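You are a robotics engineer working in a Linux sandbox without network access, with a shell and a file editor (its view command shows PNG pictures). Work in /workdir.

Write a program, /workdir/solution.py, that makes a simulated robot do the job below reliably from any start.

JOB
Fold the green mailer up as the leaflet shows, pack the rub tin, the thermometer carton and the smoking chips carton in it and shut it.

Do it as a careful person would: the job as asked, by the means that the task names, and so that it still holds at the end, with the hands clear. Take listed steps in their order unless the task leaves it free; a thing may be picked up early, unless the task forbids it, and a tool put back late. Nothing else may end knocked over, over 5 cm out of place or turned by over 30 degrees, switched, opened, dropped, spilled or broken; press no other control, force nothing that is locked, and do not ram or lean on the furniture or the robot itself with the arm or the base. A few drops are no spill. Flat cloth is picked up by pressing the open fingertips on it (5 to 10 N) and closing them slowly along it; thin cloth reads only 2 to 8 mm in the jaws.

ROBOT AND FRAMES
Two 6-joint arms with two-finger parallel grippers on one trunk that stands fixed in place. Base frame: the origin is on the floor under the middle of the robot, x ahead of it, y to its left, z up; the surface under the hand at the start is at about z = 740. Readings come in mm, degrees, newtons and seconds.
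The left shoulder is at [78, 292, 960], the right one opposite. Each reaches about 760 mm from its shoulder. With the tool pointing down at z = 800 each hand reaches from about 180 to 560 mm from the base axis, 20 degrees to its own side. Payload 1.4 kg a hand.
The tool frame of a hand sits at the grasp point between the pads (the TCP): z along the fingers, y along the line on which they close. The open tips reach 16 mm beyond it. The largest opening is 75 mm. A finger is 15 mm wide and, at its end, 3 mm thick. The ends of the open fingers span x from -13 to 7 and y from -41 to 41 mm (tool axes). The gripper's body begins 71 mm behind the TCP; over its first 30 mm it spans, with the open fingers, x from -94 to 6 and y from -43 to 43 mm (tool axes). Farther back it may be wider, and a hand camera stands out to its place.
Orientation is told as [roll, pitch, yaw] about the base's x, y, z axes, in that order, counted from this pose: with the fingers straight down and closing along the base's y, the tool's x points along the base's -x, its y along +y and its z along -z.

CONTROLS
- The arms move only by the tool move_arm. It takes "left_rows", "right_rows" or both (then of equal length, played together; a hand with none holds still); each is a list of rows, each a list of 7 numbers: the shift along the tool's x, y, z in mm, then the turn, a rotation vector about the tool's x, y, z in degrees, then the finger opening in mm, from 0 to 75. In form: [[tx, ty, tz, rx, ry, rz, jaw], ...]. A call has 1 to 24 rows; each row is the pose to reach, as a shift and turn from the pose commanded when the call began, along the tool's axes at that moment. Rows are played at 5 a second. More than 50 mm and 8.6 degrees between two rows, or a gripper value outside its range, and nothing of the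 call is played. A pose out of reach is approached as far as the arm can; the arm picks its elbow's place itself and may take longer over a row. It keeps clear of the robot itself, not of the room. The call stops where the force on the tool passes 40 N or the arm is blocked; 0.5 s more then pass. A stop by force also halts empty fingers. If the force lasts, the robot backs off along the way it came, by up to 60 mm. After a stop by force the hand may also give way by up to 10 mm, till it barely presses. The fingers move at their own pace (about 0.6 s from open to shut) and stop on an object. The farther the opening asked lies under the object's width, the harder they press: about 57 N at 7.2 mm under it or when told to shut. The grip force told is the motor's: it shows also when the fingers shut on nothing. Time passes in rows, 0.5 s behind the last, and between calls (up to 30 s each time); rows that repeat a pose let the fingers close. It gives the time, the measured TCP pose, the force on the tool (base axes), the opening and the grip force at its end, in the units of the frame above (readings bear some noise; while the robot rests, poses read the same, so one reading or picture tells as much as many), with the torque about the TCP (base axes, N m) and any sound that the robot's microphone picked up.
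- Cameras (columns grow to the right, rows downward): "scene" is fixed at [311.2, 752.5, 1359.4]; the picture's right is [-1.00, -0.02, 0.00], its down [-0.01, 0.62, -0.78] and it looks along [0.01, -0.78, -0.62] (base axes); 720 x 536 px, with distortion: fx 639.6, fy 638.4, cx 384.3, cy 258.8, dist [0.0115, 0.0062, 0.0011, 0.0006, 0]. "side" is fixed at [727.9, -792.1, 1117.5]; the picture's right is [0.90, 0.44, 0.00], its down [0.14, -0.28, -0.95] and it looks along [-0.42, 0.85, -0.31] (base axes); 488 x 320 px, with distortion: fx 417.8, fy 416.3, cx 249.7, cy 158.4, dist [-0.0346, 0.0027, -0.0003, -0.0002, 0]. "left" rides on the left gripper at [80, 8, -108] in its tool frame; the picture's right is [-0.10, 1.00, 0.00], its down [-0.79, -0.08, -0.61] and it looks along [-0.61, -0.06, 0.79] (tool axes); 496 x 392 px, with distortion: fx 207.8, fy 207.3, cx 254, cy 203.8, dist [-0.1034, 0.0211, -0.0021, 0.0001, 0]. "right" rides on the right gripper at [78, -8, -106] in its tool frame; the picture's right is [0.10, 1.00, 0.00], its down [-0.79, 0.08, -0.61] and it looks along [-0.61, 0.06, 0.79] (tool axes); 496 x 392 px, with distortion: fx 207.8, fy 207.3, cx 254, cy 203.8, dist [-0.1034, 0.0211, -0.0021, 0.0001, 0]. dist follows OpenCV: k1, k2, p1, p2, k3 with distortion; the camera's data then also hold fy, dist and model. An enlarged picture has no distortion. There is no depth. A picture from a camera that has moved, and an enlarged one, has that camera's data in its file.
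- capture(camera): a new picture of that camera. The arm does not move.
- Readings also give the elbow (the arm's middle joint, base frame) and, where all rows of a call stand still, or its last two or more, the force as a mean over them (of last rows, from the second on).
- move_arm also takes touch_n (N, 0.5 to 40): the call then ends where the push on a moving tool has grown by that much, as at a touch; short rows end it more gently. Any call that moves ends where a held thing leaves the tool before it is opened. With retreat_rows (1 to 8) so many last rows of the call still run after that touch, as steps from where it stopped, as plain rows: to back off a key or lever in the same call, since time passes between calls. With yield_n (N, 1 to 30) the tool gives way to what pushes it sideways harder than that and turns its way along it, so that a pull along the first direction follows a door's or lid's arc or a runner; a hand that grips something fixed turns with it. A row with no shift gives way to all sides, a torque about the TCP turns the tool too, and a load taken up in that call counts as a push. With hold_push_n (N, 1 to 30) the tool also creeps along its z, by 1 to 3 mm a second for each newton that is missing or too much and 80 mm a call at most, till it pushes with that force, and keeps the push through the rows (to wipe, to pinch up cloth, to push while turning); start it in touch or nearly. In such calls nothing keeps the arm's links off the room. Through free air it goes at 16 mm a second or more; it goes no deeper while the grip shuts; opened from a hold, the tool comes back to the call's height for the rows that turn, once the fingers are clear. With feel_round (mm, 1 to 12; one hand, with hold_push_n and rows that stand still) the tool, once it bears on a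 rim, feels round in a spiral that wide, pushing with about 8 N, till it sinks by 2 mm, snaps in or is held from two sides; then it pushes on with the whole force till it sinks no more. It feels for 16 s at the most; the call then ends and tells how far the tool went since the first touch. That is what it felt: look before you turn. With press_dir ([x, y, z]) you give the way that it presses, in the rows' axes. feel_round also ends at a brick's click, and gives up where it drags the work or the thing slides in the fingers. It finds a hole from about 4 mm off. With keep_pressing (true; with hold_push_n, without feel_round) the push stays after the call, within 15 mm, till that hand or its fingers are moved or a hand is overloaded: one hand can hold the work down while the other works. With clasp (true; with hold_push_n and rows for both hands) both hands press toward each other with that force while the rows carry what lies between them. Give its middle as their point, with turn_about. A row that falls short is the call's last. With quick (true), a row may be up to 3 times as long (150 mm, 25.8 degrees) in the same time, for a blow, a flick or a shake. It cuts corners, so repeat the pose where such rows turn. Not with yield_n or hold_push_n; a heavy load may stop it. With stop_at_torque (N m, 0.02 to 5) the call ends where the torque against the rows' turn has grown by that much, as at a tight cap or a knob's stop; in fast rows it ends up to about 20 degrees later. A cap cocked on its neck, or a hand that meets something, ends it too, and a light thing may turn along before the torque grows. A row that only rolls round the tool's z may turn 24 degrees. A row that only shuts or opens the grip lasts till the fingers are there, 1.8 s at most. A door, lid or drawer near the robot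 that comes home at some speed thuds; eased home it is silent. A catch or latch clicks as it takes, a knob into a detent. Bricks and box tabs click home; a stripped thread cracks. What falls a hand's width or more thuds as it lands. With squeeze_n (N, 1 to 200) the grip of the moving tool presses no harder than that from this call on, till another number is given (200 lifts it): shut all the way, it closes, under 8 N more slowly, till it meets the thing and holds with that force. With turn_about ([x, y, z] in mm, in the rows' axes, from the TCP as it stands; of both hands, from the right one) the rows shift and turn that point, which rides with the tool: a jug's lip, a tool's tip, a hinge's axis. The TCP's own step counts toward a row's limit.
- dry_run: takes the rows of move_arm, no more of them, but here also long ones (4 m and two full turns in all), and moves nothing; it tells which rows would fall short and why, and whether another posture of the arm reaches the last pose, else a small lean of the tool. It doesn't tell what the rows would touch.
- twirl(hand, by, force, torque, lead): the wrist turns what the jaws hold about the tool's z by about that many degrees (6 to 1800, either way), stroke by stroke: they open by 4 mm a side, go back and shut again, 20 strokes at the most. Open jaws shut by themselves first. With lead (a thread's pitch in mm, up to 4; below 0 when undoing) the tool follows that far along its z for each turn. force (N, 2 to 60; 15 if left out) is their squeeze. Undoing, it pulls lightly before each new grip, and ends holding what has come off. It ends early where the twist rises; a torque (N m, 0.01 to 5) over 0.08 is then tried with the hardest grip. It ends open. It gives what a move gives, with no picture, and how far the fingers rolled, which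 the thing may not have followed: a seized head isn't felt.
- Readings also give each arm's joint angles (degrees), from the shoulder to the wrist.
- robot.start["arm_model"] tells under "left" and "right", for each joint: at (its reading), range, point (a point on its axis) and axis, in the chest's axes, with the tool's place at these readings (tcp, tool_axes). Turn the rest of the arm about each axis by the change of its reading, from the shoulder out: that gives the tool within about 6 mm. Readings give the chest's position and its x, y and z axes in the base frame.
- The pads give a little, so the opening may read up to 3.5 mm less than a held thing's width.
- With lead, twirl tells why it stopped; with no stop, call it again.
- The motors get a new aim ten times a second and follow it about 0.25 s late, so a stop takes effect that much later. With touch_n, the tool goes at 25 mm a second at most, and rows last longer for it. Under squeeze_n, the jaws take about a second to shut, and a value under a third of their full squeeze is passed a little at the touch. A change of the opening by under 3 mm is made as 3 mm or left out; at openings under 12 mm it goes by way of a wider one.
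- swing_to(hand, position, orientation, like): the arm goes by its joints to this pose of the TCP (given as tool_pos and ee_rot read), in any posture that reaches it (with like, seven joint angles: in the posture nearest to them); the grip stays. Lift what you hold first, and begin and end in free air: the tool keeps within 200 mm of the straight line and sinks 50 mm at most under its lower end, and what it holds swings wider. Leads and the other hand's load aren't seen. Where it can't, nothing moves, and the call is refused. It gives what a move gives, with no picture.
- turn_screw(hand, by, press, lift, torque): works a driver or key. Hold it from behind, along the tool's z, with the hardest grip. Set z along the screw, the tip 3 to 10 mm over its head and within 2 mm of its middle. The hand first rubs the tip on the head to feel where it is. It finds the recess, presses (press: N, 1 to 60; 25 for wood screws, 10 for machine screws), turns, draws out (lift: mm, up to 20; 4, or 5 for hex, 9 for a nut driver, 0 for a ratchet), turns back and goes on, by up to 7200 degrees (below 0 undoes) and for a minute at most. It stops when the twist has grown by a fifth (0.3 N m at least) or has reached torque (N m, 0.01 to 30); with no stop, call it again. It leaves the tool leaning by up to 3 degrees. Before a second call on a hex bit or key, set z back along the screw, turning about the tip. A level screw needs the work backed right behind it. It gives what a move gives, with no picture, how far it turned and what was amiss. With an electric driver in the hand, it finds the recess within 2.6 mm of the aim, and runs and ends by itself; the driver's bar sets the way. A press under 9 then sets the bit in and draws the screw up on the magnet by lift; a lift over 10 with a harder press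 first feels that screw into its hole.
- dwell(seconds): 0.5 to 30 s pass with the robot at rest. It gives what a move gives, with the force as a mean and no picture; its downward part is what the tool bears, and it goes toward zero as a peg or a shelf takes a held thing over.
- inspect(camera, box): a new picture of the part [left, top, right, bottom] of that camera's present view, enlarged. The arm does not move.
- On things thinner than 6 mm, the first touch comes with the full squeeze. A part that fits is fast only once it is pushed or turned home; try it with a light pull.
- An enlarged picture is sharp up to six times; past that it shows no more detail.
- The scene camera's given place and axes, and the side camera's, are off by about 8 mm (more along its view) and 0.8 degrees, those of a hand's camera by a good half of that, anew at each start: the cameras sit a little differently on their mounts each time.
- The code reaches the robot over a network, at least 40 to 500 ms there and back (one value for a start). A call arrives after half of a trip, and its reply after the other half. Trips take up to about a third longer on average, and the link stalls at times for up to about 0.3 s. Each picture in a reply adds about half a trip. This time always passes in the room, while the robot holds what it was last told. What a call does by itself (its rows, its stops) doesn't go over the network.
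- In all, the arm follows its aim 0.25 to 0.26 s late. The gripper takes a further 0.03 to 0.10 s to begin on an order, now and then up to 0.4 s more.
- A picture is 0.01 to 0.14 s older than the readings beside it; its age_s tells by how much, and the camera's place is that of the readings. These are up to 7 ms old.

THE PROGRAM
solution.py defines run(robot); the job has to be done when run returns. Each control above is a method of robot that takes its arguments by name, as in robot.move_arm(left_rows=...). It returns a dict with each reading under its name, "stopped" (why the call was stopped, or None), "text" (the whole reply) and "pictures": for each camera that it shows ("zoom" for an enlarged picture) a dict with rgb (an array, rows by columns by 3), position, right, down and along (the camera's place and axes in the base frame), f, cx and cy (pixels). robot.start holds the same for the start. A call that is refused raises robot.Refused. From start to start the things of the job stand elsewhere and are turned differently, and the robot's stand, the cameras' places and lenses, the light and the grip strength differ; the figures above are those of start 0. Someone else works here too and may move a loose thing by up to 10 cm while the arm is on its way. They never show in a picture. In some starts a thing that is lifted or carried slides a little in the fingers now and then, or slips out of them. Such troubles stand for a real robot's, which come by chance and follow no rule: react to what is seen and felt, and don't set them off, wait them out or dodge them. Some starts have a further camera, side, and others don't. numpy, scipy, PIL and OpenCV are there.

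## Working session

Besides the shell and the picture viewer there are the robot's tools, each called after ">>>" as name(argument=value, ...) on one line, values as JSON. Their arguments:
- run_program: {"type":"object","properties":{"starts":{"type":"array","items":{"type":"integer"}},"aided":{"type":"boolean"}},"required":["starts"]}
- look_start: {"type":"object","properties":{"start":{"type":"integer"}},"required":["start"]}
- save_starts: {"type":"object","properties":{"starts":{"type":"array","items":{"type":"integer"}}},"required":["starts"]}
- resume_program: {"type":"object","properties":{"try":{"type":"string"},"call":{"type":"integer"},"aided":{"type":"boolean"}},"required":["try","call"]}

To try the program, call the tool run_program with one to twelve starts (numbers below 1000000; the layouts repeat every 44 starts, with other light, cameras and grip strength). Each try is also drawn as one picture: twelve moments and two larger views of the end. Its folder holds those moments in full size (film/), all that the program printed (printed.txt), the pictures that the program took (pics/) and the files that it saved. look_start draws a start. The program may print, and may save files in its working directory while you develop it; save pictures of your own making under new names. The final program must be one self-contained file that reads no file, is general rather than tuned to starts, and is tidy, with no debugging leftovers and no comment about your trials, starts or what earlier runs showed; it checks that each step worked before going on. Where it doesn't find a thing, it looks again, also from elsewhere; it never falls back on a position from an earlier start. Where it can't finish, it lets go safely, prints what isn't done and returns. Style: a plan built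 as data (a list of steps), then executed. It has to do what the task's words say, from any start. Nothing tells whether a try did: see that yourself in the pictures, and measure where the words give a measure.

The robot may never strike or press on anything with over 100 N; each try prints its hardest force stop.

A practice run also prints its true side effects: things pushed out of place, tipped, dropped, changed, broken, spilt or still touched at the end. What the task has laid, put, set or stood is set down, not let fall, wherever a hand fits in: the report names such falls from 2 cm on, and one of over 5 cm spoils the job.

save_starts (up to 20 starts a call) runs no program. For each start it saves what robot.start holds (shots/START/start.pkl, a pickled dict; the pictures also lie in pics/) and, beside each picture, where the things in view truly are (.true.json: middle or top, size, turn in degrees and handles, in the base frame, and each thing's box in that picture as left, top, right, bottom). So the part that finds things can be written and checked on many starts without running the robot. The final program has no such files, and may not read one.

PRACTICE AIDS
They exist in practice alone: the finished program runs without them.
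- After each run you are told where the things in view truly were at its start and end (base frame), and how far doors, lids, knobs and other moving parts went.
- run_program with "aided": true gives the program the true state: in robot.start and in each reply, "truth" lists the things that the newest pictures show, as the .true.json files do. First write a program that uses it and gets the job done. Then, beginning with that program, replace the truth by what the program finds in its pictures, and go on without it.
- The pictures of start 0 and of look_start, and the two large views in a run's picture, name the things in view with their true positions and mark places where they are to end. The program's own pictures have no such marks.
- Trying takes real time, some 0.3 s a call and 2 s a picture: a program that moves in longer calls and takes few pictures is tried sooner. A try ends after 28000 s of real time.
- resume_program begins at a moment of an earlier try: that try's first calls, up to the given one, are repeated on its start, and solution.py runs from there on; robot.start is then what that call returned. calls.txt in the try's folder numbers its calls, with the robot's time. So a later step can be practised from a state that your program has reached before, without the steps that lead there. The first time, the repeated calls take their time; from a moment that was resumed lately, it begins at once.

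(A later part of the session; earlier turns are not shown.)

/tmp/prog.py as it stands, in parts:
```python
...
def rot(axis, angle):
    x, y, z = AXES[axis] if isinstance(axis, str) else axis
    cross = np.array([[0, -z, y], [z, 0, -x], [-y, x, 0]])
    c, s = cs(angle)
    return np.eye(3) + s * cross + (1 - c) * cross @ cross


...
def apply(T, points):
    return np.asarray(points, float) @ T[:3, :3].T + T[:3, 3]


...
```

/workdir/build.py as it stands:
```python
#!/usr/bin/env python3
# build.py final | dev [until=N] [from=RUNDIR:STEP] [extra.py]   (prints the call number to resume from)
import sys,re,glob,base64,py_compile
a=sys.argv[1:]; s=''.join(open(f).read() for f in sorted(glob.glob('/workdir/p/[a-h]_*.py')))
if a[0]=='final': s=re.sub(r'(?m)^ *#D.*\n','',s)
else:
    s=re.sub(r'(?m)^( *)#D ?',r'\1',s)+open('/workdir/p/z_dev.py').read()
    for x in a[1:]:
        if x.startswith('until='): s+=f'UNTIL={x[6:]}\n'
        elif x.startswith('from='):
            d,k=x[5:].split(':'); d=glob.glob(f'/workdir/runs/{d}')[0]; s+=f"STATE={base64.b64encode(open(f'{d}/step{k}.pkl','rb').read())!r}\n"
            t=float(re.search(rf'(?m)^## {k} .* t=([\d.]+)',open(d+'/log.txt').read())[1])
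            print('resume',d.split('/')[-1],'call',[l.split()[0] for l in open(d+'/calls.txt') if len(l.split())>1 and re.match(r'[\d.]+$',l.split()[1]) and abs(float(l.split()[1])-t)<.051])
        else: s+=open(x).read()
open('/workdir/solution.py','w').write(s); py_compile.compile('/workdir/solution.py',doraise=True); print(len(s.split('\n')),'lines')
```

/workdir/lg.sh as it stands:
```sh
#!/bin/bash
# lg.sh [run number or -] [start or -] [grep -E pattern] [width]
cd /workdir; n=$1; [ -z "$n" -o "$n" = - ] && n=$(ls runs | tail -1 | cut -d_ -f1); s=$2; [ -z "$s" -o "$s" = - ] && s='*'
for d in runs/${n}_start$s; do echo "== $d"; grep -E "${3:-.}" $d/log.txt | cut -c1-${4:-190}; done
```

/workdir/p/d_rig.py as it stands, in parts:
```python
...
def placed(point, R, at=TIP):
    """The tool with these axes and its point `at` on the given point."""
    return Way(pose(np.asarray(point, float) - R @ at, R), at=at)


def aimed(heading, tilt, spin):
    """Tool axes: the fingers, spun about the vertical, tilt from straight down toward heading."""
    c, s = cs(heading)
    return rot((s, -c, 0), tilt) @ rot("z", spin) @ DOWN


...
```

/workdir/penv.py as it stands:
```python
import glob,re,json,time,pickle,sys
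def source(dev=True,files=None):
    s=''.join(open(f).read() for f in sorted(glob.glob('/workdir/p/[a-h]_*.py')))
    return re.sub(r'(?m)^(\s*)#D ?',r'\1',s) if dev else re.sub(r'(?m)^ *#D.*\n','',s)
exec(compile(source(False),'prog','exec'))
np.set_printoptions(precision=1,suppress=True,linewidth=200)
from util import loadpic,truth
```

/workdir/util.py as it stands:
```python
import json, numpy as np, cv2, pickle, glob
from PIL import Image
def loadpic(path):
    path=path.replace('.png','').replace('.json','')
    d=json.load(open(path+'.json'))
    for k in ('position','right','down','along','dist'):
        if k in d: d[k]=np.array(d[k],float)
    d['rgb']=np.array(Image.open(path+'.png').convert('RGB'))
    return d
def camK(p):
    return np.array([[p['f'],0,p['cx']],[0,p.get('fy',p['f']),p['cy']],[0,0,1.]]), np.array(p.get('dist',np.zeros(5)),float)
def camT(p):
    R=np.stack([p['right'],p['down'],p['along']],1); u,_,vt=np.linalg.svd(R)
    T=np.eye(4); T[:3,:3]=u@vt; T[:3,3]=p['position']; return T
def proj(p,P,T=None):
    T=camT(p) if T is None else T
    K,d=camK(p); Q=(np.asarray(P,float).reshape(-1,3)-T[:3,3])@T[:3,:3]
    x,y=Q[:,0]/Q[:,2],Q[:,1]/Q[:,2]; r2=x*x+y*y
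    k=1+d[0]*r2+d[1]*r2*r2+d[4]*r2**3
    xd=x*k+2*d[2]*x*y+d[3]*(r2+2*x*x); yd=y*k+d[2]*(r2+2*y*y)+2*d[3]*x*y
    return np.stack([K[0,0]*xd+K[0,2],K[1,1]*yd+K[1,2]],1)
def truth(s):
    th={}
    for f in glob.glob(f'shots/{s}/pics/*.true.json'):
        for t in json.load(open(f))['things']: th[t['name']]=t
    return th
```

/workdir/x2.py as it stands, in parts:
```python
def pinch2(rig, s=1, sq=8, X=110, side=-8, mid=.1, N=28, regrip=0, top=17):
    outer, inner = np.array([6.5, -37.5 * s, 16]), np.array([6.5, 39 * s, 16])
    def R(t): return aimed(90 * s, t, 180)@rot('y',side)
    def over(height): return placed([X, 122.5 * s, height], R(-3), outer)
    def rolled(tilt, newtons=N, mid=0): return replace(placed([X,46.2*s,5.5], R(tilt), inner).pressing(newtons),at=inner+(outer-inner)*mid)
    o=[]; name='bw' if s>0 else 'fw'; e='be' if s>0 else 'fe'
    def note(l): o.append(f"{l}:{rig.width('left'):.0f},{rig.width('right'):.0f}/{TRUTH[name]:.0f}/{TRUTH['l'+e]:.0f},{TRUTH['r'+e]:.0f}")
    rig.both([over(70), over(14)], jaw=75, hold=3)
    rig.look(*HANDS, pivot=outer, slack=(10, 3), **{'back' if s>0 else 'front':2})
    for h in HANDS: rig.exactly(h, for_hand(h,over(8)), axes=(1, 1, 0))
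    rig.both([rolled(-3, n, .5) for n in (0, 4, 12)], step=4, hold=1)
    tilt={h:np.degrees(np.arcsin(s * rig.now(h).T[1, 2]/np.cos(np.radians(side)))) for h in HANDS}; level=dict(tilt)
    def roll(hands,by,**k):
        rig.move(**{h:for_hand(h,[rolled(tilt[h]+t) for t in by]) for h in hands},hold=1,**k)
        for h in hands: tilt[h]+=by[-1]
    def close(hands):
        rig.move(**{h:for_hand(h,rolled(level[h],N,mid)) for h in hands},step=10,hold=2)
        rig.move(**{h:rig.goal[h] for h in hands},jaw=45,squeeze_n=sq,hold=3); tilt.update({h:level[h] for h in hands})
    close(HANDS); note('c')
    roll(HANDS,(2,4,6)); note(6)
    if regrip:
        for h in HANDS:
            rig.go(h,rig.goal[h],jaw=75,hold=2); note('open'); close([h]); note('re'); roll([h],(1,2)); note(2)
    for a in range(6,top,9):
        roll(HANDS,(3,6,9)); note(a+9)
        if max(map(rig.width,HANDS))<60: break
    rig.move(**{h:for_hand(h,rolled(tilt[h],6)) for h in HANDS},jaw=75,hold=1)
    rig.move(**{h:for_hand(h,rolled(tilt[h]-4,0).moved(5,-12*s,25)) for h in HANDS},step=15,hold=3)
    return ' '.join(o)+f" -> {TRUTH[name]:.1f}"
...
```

>>> resume_program(try="048_start23", call=184, aided=true)

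```text
start 23: the program ran to its end; ended at 526 s after 119 calls; force stops 0; side effects: none; picture: runs/055_start23/film.png
truly, at the start (base frame, mm): green mailer middle [471.0, -160.0, 741.0], turned 88.0 degrees; rub tin middle [510.0, 183.0, 748.0], turned -180.0 degrees; green mailer inside top [467.0, -160.0, 743.0], turned 88.0 degrees; thermometer carton middle [344.0, -421.0, 748.0], turned 145.0 degrees; smoking chips carton middle [377.0, 250.0, 748.0], turned -25.0 degrees; green mailer back wall middle [384.0, -158.0, 741.0], turned to -0.0 degrees (shut 90.0, open 0.0); green mailer lid middle [299.0, -155.0, 741.0], turned to -0.0 degrees (shut 90.0, open 0.0); green mailer left lid wing middle [296.0, -263.0, 741.0], turned to 0.0 degrees (shut 90.0, open 0.0); green mailer left back ear middle [382.0, -270.0, 741.0], turned to 0.0 degrees (shut 90.0, open 0.0); green mailer tuck flap middle [217.0, -152.0, 741.0], turned to -0.0 degrees (shut 90.0, open 0.0); green mailer right lid wing middle [303.0, -47.0, 741.0], turned to 0.0 degrees (shut 90.0, open 0.0); green mailer right back ear middle [389.0, -45.0, 741.0], turned to 0.0 degrees (shut 90.0, open 0.0); green mailer left outer wall middle [467.0, -289.0, 741.0], turned to -0.0 degrees (shut 90.0, open 0.0); green mailer right inner wall middle [478.0, 45.0, 741.0], turned to -0.0 degrees (shut 90.0, open 0.0); green mailer right wall top middle [477.0, 7.0, 741.0], turned to -0.0 degrees (shut 90.0, open 0.0); green mailer left wall top middle [466.0, -328.0, 741.0], turned to -0.0 degrees (shut 90.0, open 0.0)
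truly, at the end (base frame, mm): green mailer middle [368.0, -6.0, 742.0], turned -88.0 degrees; rub tin middle [469.0, 394.0, 748.0], turned 179.0 degrees; green mailer inside top [372.0, -5.0, 743.0], turned -88.0 degrees; thermometer carton middle [344.0, -421.0, 748.0], turned 145.0 degrees; smoking chips carton middle [366.0, 372.0, 748.0], turned -91.0 degrees; green mailer left wall top middle [363.0, 162.0, 742.0], turned to 0.2 degrees (shut 90.0, open 0.0); green mailer left inner wall middle [362.0, 200.0, 742.0], turned to 0.0 degrees (shut 90.0, open 0.0); green mailer right wall top middle [373.0, -173.0, 742.0], turned to 0.2 degrees (shut 90.0, open 0.0); green mailer right inner wall middle [374.0, -211.0, 742.0], turned to 0.0 degrees (shut 90.0, open 0.0); green mailer left outer wall middle [364.0, 123.0, 742.0], turned to -0.0 degrees (shut 90.0, open 0.0); green mailer right outer wall middle [372.0, -135.0, 742.0], turned to -0.0 degrees (shut 90.0, open 0.0); green mailer left front ear middle [279.0, 105.0, 742.0], turned to 0.1 degrees (shut 90.0, open 0.0); green mailer right front ear middle [286.0, -121.0, 742.0], turned to -0.0 degrees (shut 90.0, open 0.0); green mailer left back ear middle [450.0, 109.0, 742.0], turned to 0.0 degrees (shut 90.0, open 0.0); green mailer right back ear middle [457.0, -116.0, 742.0], turned to 0.1 degrees (shut 90.0, open 0.0); green mailer front wall middle [281.0, -8.0, 742.0], turned to 0.1 degrees (shut 90.0, open 0.0)
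truly, parts that move: green mailer back wall turns from 90 (shut) to 0 (open) degrees: -0 at the start, -0 to 0.8 on the way, -0 at the end; green mailer lid turns from 90 (shut) to 0 (open) degrees: -0 at the start, -0.2 to 0.1 on the way, 0 at the end; green mailer left lid wing turns from 90 (shut) to 0 (open) degrees: 0 at the start, -0.1 to 0 on the way, 0 at the end; green mailer left back ear turns from 90 (shut) to 0 (open) degrees: 0 at the start, 0 to 0 on the way, 0 at the end; green mailer tuck flap turns from 90 (shut) to 0 (open) degrees: -0 at the start, -0 to -0 on the way, -0 at the end; green mailer right lid wing turns from 90 (shut) to 0 (open) degrees: 0 at the start, 0 to 0 on the way, 0 at the end; green mailer right back ear turns from 90 (shut) to 0 (open) degrees: 0 at the start, 0 to 0.6 on the way, 0.1 at the end; green mailer left outer wall turns from 90 (shut) to 0 (open) degrees: -0 at the start, -0 to -0 on the way, -0 at the end
```

```bash
cd /workdir; ./lg.sh - 23 'top|STOP|CRASH|Error|FAIL' 260
```

```text
== runs/055_start23
{'top': 15, 'sq': 5} c:72,72/0/0,0 6:46,45/0/0,0 15:45,45/0/0,0 -> -0.0
{'top': 15} c:68,70/0/0,0 6:46,47/0/-0,0 15:46,44/0/-0,0 -> 0.1
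{'top': 15, 'regrip': 1} c:67,70/0/-0,0 6:49,54/1/0,1 open:75,45/0/0,-0 re:65,45/0/0,0 2:64,45/0/0,0 open:64,75/0/0,0 re:64,73/0/0,0 2:64,70/0/0,0 15:48,52/0/0,0 -> -0.0
{'top': 51} c:70,68/0/0,0 6:45,46/0/-0,0 15:44,45/0/0,0 -> -0.0
{'s': -1, 'top': 15, 'sq': 5} c:70,72/0/0,0 6:54,55/0/0,0 15:45,44/0/0,-0 -> 0.2
{'s': -1, 'top': 33} c:72,72/0/0,0 6:46,46/0/0,-0 15:46,46/0/0,-0 -> 0.1
```

```bash
cd /workdir && python3 - <<'EOF'
s=open('x2.py').read()
s=s.replace("regrip=0, top=17):","regrip=0, top=17, spin=0):").replace("def R(t): return aimed(90 * s, t, 180)@rot('y',side)","def R(t): return aimed(90 * s, t, 180)@rot('y',side)@rot('z',-spin*s)")
s=s.replace("placed([X,46.2*s,5.5], R(tilt), inner)","placed(apply(over(0).T,inner)*[1,1,0]+[0,0,5.5], R(tilt), inner)")
i=s.index('VARS='); j=s.index('\n',i)
s=s[:i]+"VARS=[dict(top=15,side=0,sq=6),dict(top=15,side=0,spin=-9,sq=6),dict(top=15,side=-4,spin=-12,sq=6),dict(top=15,side=3,spin=0,X=113,sq=6),dict(top=15,side=0,spin=-4.3,sq=6,regrip=1),dict(top=15,side=0,spin=-9,sq=10,mid=0),dict(top=51,side=0,spin=-9,sq=8)]"+s[j:]
open('x2.py','w').write(s)
EOF
python3 -c "
from penv import *
R=aimed(90,0,180)@rot('z',9); print(R[:,0], (rot('z',-9)@aimed(90,0,180))[:,0])"
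./build.py dev until=6 from=048_start23:6 x2.py
```

```text
[ 1.  -0.2  0. ] [ 1.  -0.2  0. ]
resume 048_start23 call ['184']
2157 lines
```

>>> resume_program(try="048_start23", call=184, aided=true)

```text
start 23: the program ran to its end; ended at 429 s after 86 calls; force stops 0; side effects: none; picture: runs/056_start23/film.png
truly, at the start (base frame, mm): green mailer middle [471.0, -160.0, 741.0], turned 88.0 degrees; rub tin middle [510.0, 183.0, 748.0], turned -180.0 degrees; green mailer inside top [467.0, -160.0, 743.0], turned 88.0 degrees; thermometer carton middle [344.0, -421.0, 748.0], turned 145.0 degrees; smoking chips carton middle [377.0, 250.0, 748.0], turned -25.0 degrees; green mailer back wall middle [384.0, -158.0, 741.0], turned to -0.0 degrees (shut 90.0, open 0.0); green mailer lid middle [299.0, -155.0, 741.0], turned to -0.0 degrees (shut 90.0, open 0.0); green mailer left lid wing middle [296.0, -263.0, 741.0], turned to 0.0 degrees (shut 90.0, open 0.0); green mailer left back ear middle [382.0, -270.0, 741.0], turned to 0.0 degrees (shut 90.0, open 0.0); green mailer tuck flap middle [217.0, -152.0, 741.0], turned to -0.0 degrees (shut 90.0, open 0.0); green mailer right lid wing middle [303.0, -47.0, 741.0], turned to 0.0 degrees (shut 90.0, open 0.0); green mailer right back ear middle [389.0, -45.0, 741.0], turned to 0.0 degrees (shut 90.0, open 0.0); green mailer left outer wall middle [467.0, -289.0, 741.0], turned to -0.0 degrees (shut 90.0, open 0.0); green mailer right inner wall middle [478.0, 45.0, 741.0], turned to -0.0 degrees (shut 90.0, open 0.0); green mailer right wall top middle [477.0, 7.0, 741.0], turned to -0.0 degrees (shut 90.0, open 0.0); green mailer left wall top middle [466.0, -328.0, 741.0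], turned to -0.0 degrees (shut 90.0, open 0.0)
truly, at the end (base frame, mm): green mailer middle [333.0, -8.0, 742.0], turned -86.0 degrees; rub tin middle [469.0, 394.0, 748.0], turned 179.0 degrees; green mailer inside top [337.0, -8.0, 743.0], turned -86.0 degrees; thermometer carton middle [344.0, -421.0, 748.0], turned 145.0 degrees; smoking chips carton middle [366.0, 372.0, 748.0], turned -91.0 degrees; green mailer left inner wall middle [320.0, 197.0, 742.0], turned to 0.0 degrees (shut 90.0, open 0.0); green mailer left wall top middle [322.0, 159.0, 742.0], turned to 0.1 degrees (shut 90.0, open 0.0); green mailer right inner wall middle [346.0, -214.0, 742.0], turned to 0.0 degrees (shut 90.0, open 0.0); green mailer right wall top middle [343.0, -176.0, 742.0], turned to 0.1 degrees (shut 90.0, open 0.0); green mailer left outer wall middle [324.0, 120.0, 742.0], turned to 0.0 degrees (shut 90.0, open 0.0); green mailer left front ear middle [240.0, 99.0, 742.0], turned to 0.0 degrees (shut 90.0, open 0.0); green mailer right outer wall middle [341.0, -137.0, 742.0], turned to 0.0 degrees (shut 90.0, open 0.0); green mailer right front ear middle [254.0, -126.0, 742.0], turned to 0.0 degrees (shut 90.0, open 0.0); green mailer left back ear middle [411.0, 110.0, 742.0], turned to 0.0 degrees (shut 90.0, open 0.0); green mailer right back ear middle [425.0, -115.0, 742.0], turned to 0.0 degrees (shut 90.0, open 0.0); green mailer front wall middle [246.0, -14.0, 742.0], turned to 0.0 degrees (shut 90.0, open 0.0)
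truly, parts that move: green mailer back wall turns from 90 (shut) to 0 (open) degrees: -0 at the start, -0 to -0 on the way, 0 at the end; green mailer lid turns from 90 (shut) to 0 (open) degrees: -0 at the start, -0 to -0 on the way, -0 at the end; green mailer left lid wing turns from 90 (shut) to 0 (open) degrees: 0 at the start, 0 to 0 on the way, 0 at the end; green mailer left back ear turns from 90 (shut) to 0 (open) degrees: 0 at the start, 0 to 0 on the way, 0 at the end; green mailer tuck flap turns from 90 (shut) to 0 (open) degrees: -0 at the start, -0 to -0 on the way, 0 at the end; green mailer right lid wing turns from 90 (shut) to 0 (open) degrees: 0 at the start, 0 to 0 on the way, 0 at the end; green mailer right back ear turns from 90 (shut) to 0 (open) degrees: 0 at the start, -0.1 to 0 on the way, 0 at the end; green mailer left outer wall turns from 90 (shut) to 0 (open) degrees: -0 at the start, -0 to -0 on the way, 0 at the end
```

```bash
cd /workdir; ./lg.sh - 23 'top|STOP|CRASH|Error|FAIL' 260
```

```text
== runs/056_start23
  STOP left hand out of reach, approached as far as the arm can: row 5 (row 5: the arm would meet the other arm; short by 14.0 mm and 2.0 degrees)
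{'top': 15, 'side': 0, 'sq': 6} left hand out of reach, approached as far as the arm can: row 5 (row 5: the arm would meet the other arm; short by 14.0 mm and 2.0 degrees)
  STOP left hand out of reach, approached as far as the arm can: row 3 (row 3: joint 4 at its end (1 is at the shoulder); short by 8.0 mm and 0.0 degrees)
  STOP left hand out of reach, approached as far as the arm can: row 4 (row 4: the arm would meet the other arm; short by 30.0 mm and 2.0 degrees)
{'top': 15, 'side': 0, 'spin': -9, 'sq': 6} left hand out of reach, approached as far as the arm can: row 4 (row 4: the arm would meet the other arm; short by 30.0 mm and 2.0 degrees)
  STOP left hand out of reach, approached as far as the arm can: row 8 (row 8: joint 4 at its end (1 is at the shoulder); short by 13.0 mm and 0.0 degrees)
  STOP left hand out of reach, approached as far as the arm can: row 1 (row 1: joint 4 at its end (1 is at the shoulder); short by 8.0 mm and 0.0 degrees)
  STOP right hand out of reach, approached as far as the arm can: row 4 (row 4: joint 4 at its end (1 is at the shoulder); short by 14.0 mm and 0.0 degrees)
{'top': 15, 'side': -4, 'spin': -12, 'sq': 6} c:46,45/-0/-0,-0 6:44,45/-0/0,-0 15:43,44/0/0,0 -> 0.0
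  STOP left hand out of reach, approached as far as the arm can: row 4 (row 4: the arm would meet the other arm; short by 24.0 mm and 1.0 degrees)
{'top': 15, 'side': 3, 'spin': 0, 'X': 113, 'sq': 6} left hand out of reach, approached as far as the arm can: row 4 (row 4: the arm would meet the other arm; short by 24.0 mm and 1.0 degrees)
  STOP left hand out of reach, approached as far as the arm can: row 3 (row 3: joint 4 at its end (1 is at the shoulder); short by 14.0 mm and 0.0 degrees)
  STOP right hand out of reach, approached as far as the arm can: row 2 (row 2: joint 4 at its end (1 is at the shoulder); short by 14.0 mm and 0.0 degrees)
  STOP right hand out of reach, approached as far as the arm can: row 1 (row 1: the arm would meet the other arm; short by 13.0 mm and 0.0 degrees)
{'top': 15, 'side': 0, 'spin': -4.3, 'sq': 6, 'regrip': 1} right hand out of reach, approached as far as the arm can: row 1 (row 1: the arm would meet the other arm; short by 13.0 mm and 0.0 degrees)
  STOP left hand out of reach, approached as far as the arm can: row 4 (row 4: joint 4 at its end (1 is at the shoulder); short by 15.0 mm and 0.0 degrees)
  STOP left hand out of reach, approached as far as the arm can: row 1 (row 1: the arm would meet the other arm; short by 5.0 mm and 0.0 degrees)
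  STOP right hand out of reach, approached as far as the arm can: row 1 (row 1: the arm would meet the other arm; short by 7.0 mm and 0.0 degrees)
  STOP right hand out of reach, approached as far as the arm can: row 1 (row 1: the arm would meet the other arm; short by 16.0 mm and 0.0 degrees)
{'top': 15, 'side': 0, 'spin': -9, 'sq': 10, 'mid': 0} right hand out of reach, approached as far as the arm can: row 1 (row 1: the arm would meet the other arm; short by 16.0 mm and 0.0 degrees)
{'top': 51, 'side': 0, 'spin': -9, 'sq': 8} c:46,46/-0/-0,-0 6:46,47/0/0,-0 15:46,46/0/0,0 -> 0.0
```

```bash
cd /workdir && ls && wc -l p/*.py && cat build.py && cat p/h_plan.py
```

```text
__pycache__
box.start
build.py
check.py
ed.py
empty.state
env.py
exp
fit1.pkl
grid.py
lg.sh
lgb.sh
lgs.sh
loc
loc.py
loc2.py
mk.sh
mkx.sh
mock.py
p
penv.py
pics
plan.py
press_fit.pkl
runs
rv.py
shots
sim.py
solution.py
src
start0
t1.py
tmp1.py
tmp10.py
tmp11.py
tmp2.py
tmp3.py
tmp4.py
tmp5.py
tmp6.py
tmp7.py
tmp8.py
tmp9.py
topview.py
util.py
v
x1.py
x2.py
  164 p/a_geom.py
  106 p/b_model.py
  329 p/c_vision.py
  312 p/d_rig.py
   95 p/e_setup.py
  506 p/f_fold.py
  199 p/g_lid.py
  280 p/g_things.py
   61 p/h_plan.py
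   64 p/z_dev.py
 2116 total
#!/usr/bin/env python3
# build.py final | dev [until=N] [from=RUNDIR:STEP] [extra.py]   (prints the call number to resume from)
import sys,re,glob,base64,py_compile
a=sys.argv[1:]; s=''.join(open(f).read() for f in sorted(glob.glob('/workdir/p/[a-h]_*.py')))
if a[0]=='final': s=re.sub(r'(?m)^ *#D.*\n','',s)
else:
    s=re.sub(r'(?m)^( *)#D ?',r'\1',s)+open('/workdir/p/z_dev.py').read()
    for x in a[1:]:
        if x.startswith('until='): s+=f'UNTIL={x[6:]}\n'
        elif x.startswith('from='):
            d,k=x[5:].split(':'); d=glob.glob(f'/workdir/runs/{d}')[0]; s+=f"STATE={base64.b64encode(open(f'{d}/step{k}.pkl','rb').read())!r}\n"
            t=float(re.search(rf'(?m)^## {k} .* t=([\d.]+)',open(d+'/log.txt').read())[1])
            print('resume',d.split('/')[-1],'call',[l.split()[0] for l in open(d+'/calls.txt') if len(l.split())>1 and re.match(r'[\d.]+$',l.split()[1]) and abs(float(l.split()[1])-t)<.051])
        else: s+=open(x).read()
open('/workdir/solution.py','w').write(s); py_compile.compile('/workdir/solution.py',doraise=True); print(len(s.split('\n')),'lines')
# ---------------------------------------------------------------- the plan

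@dataclass
class Step:
    """A part of the job. It checks its own work, and raises Trouble if that is not right."""
    name: str
    action: Callable
    arguments: tuple = ()
    tries: int = 3


PLAN = [
    Step("find the mailer", find_blank),
    Step("calibrate the arms", calibrate),
    Step("find the things", survey),
    Step("clear the blank's way", clear_away, (room_to_slide, room_to_fold)),
    Step("bring the blank before the robot", slide, (BACK_PLACE,)),
    Step("clear the room for folding", clear_away, (room_to_fold,)),
    Step("start the back wall", start_back_wall),
    Step("slide the blank on", slide, (FRONT_PLACE,)),
    Step("start the front wall", start_front_wall),
    Step("stand the back wall up", set_wall, ("back", overbend_back, 86)),
    Step("slide the blank to the working place", slide, (WORK_PLACE,)),
    Step("stand the front wall up", set_wall, ("front", overbend_front, 89.5)),
    Step("fold the right ears in", fold_ears, ("right",)),
    Step("fold the left ears in", fold_ears, ("left",)),
    Step("roll the right side over", roll_side, ("right",)),
    Step("roll the left side over", roll_side, ("left",)),
    *(Step(f"pack the {name}", pack, (name,), tries=4) for name in THINGS),
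    Step("bend the lid's flap", bend_tuck),
    Step("start the lid's wings", start_wings),
    Step("fold the lid's wings", finish_wings),
    Step("shut the lid", shut_lid),
    Step("take the hands away", stand_back),
]


def carry_out(rig, step):
    """Tries a step until it has worked; returns the last trouble if it never did."""
    trouble = None
    for _ in range(step.tries):
        try:
            #D begin(rig, step)
            step.action(rig, *step.arguments)
            return None
        except (Trouble, rig.robot.Refused) as error:
            trouble = error
            #D log("  TROUBLE", str(error)[:200], tell(rig))
            let_go(rig)
    return trouble


def run(robot):
    rig = Rig(robot)
    for number, step in enumerate(PLAN):
        trouble = carry_out(rig, step)
        if trouble is not None:
            print(f"Could not {step.name}: {trouble}.")
            print("Not done: " + "; ".join(left.name for left in PLAN[number:]) + ".")
            return
    print("The mailer is folded, packed and shut.")
```

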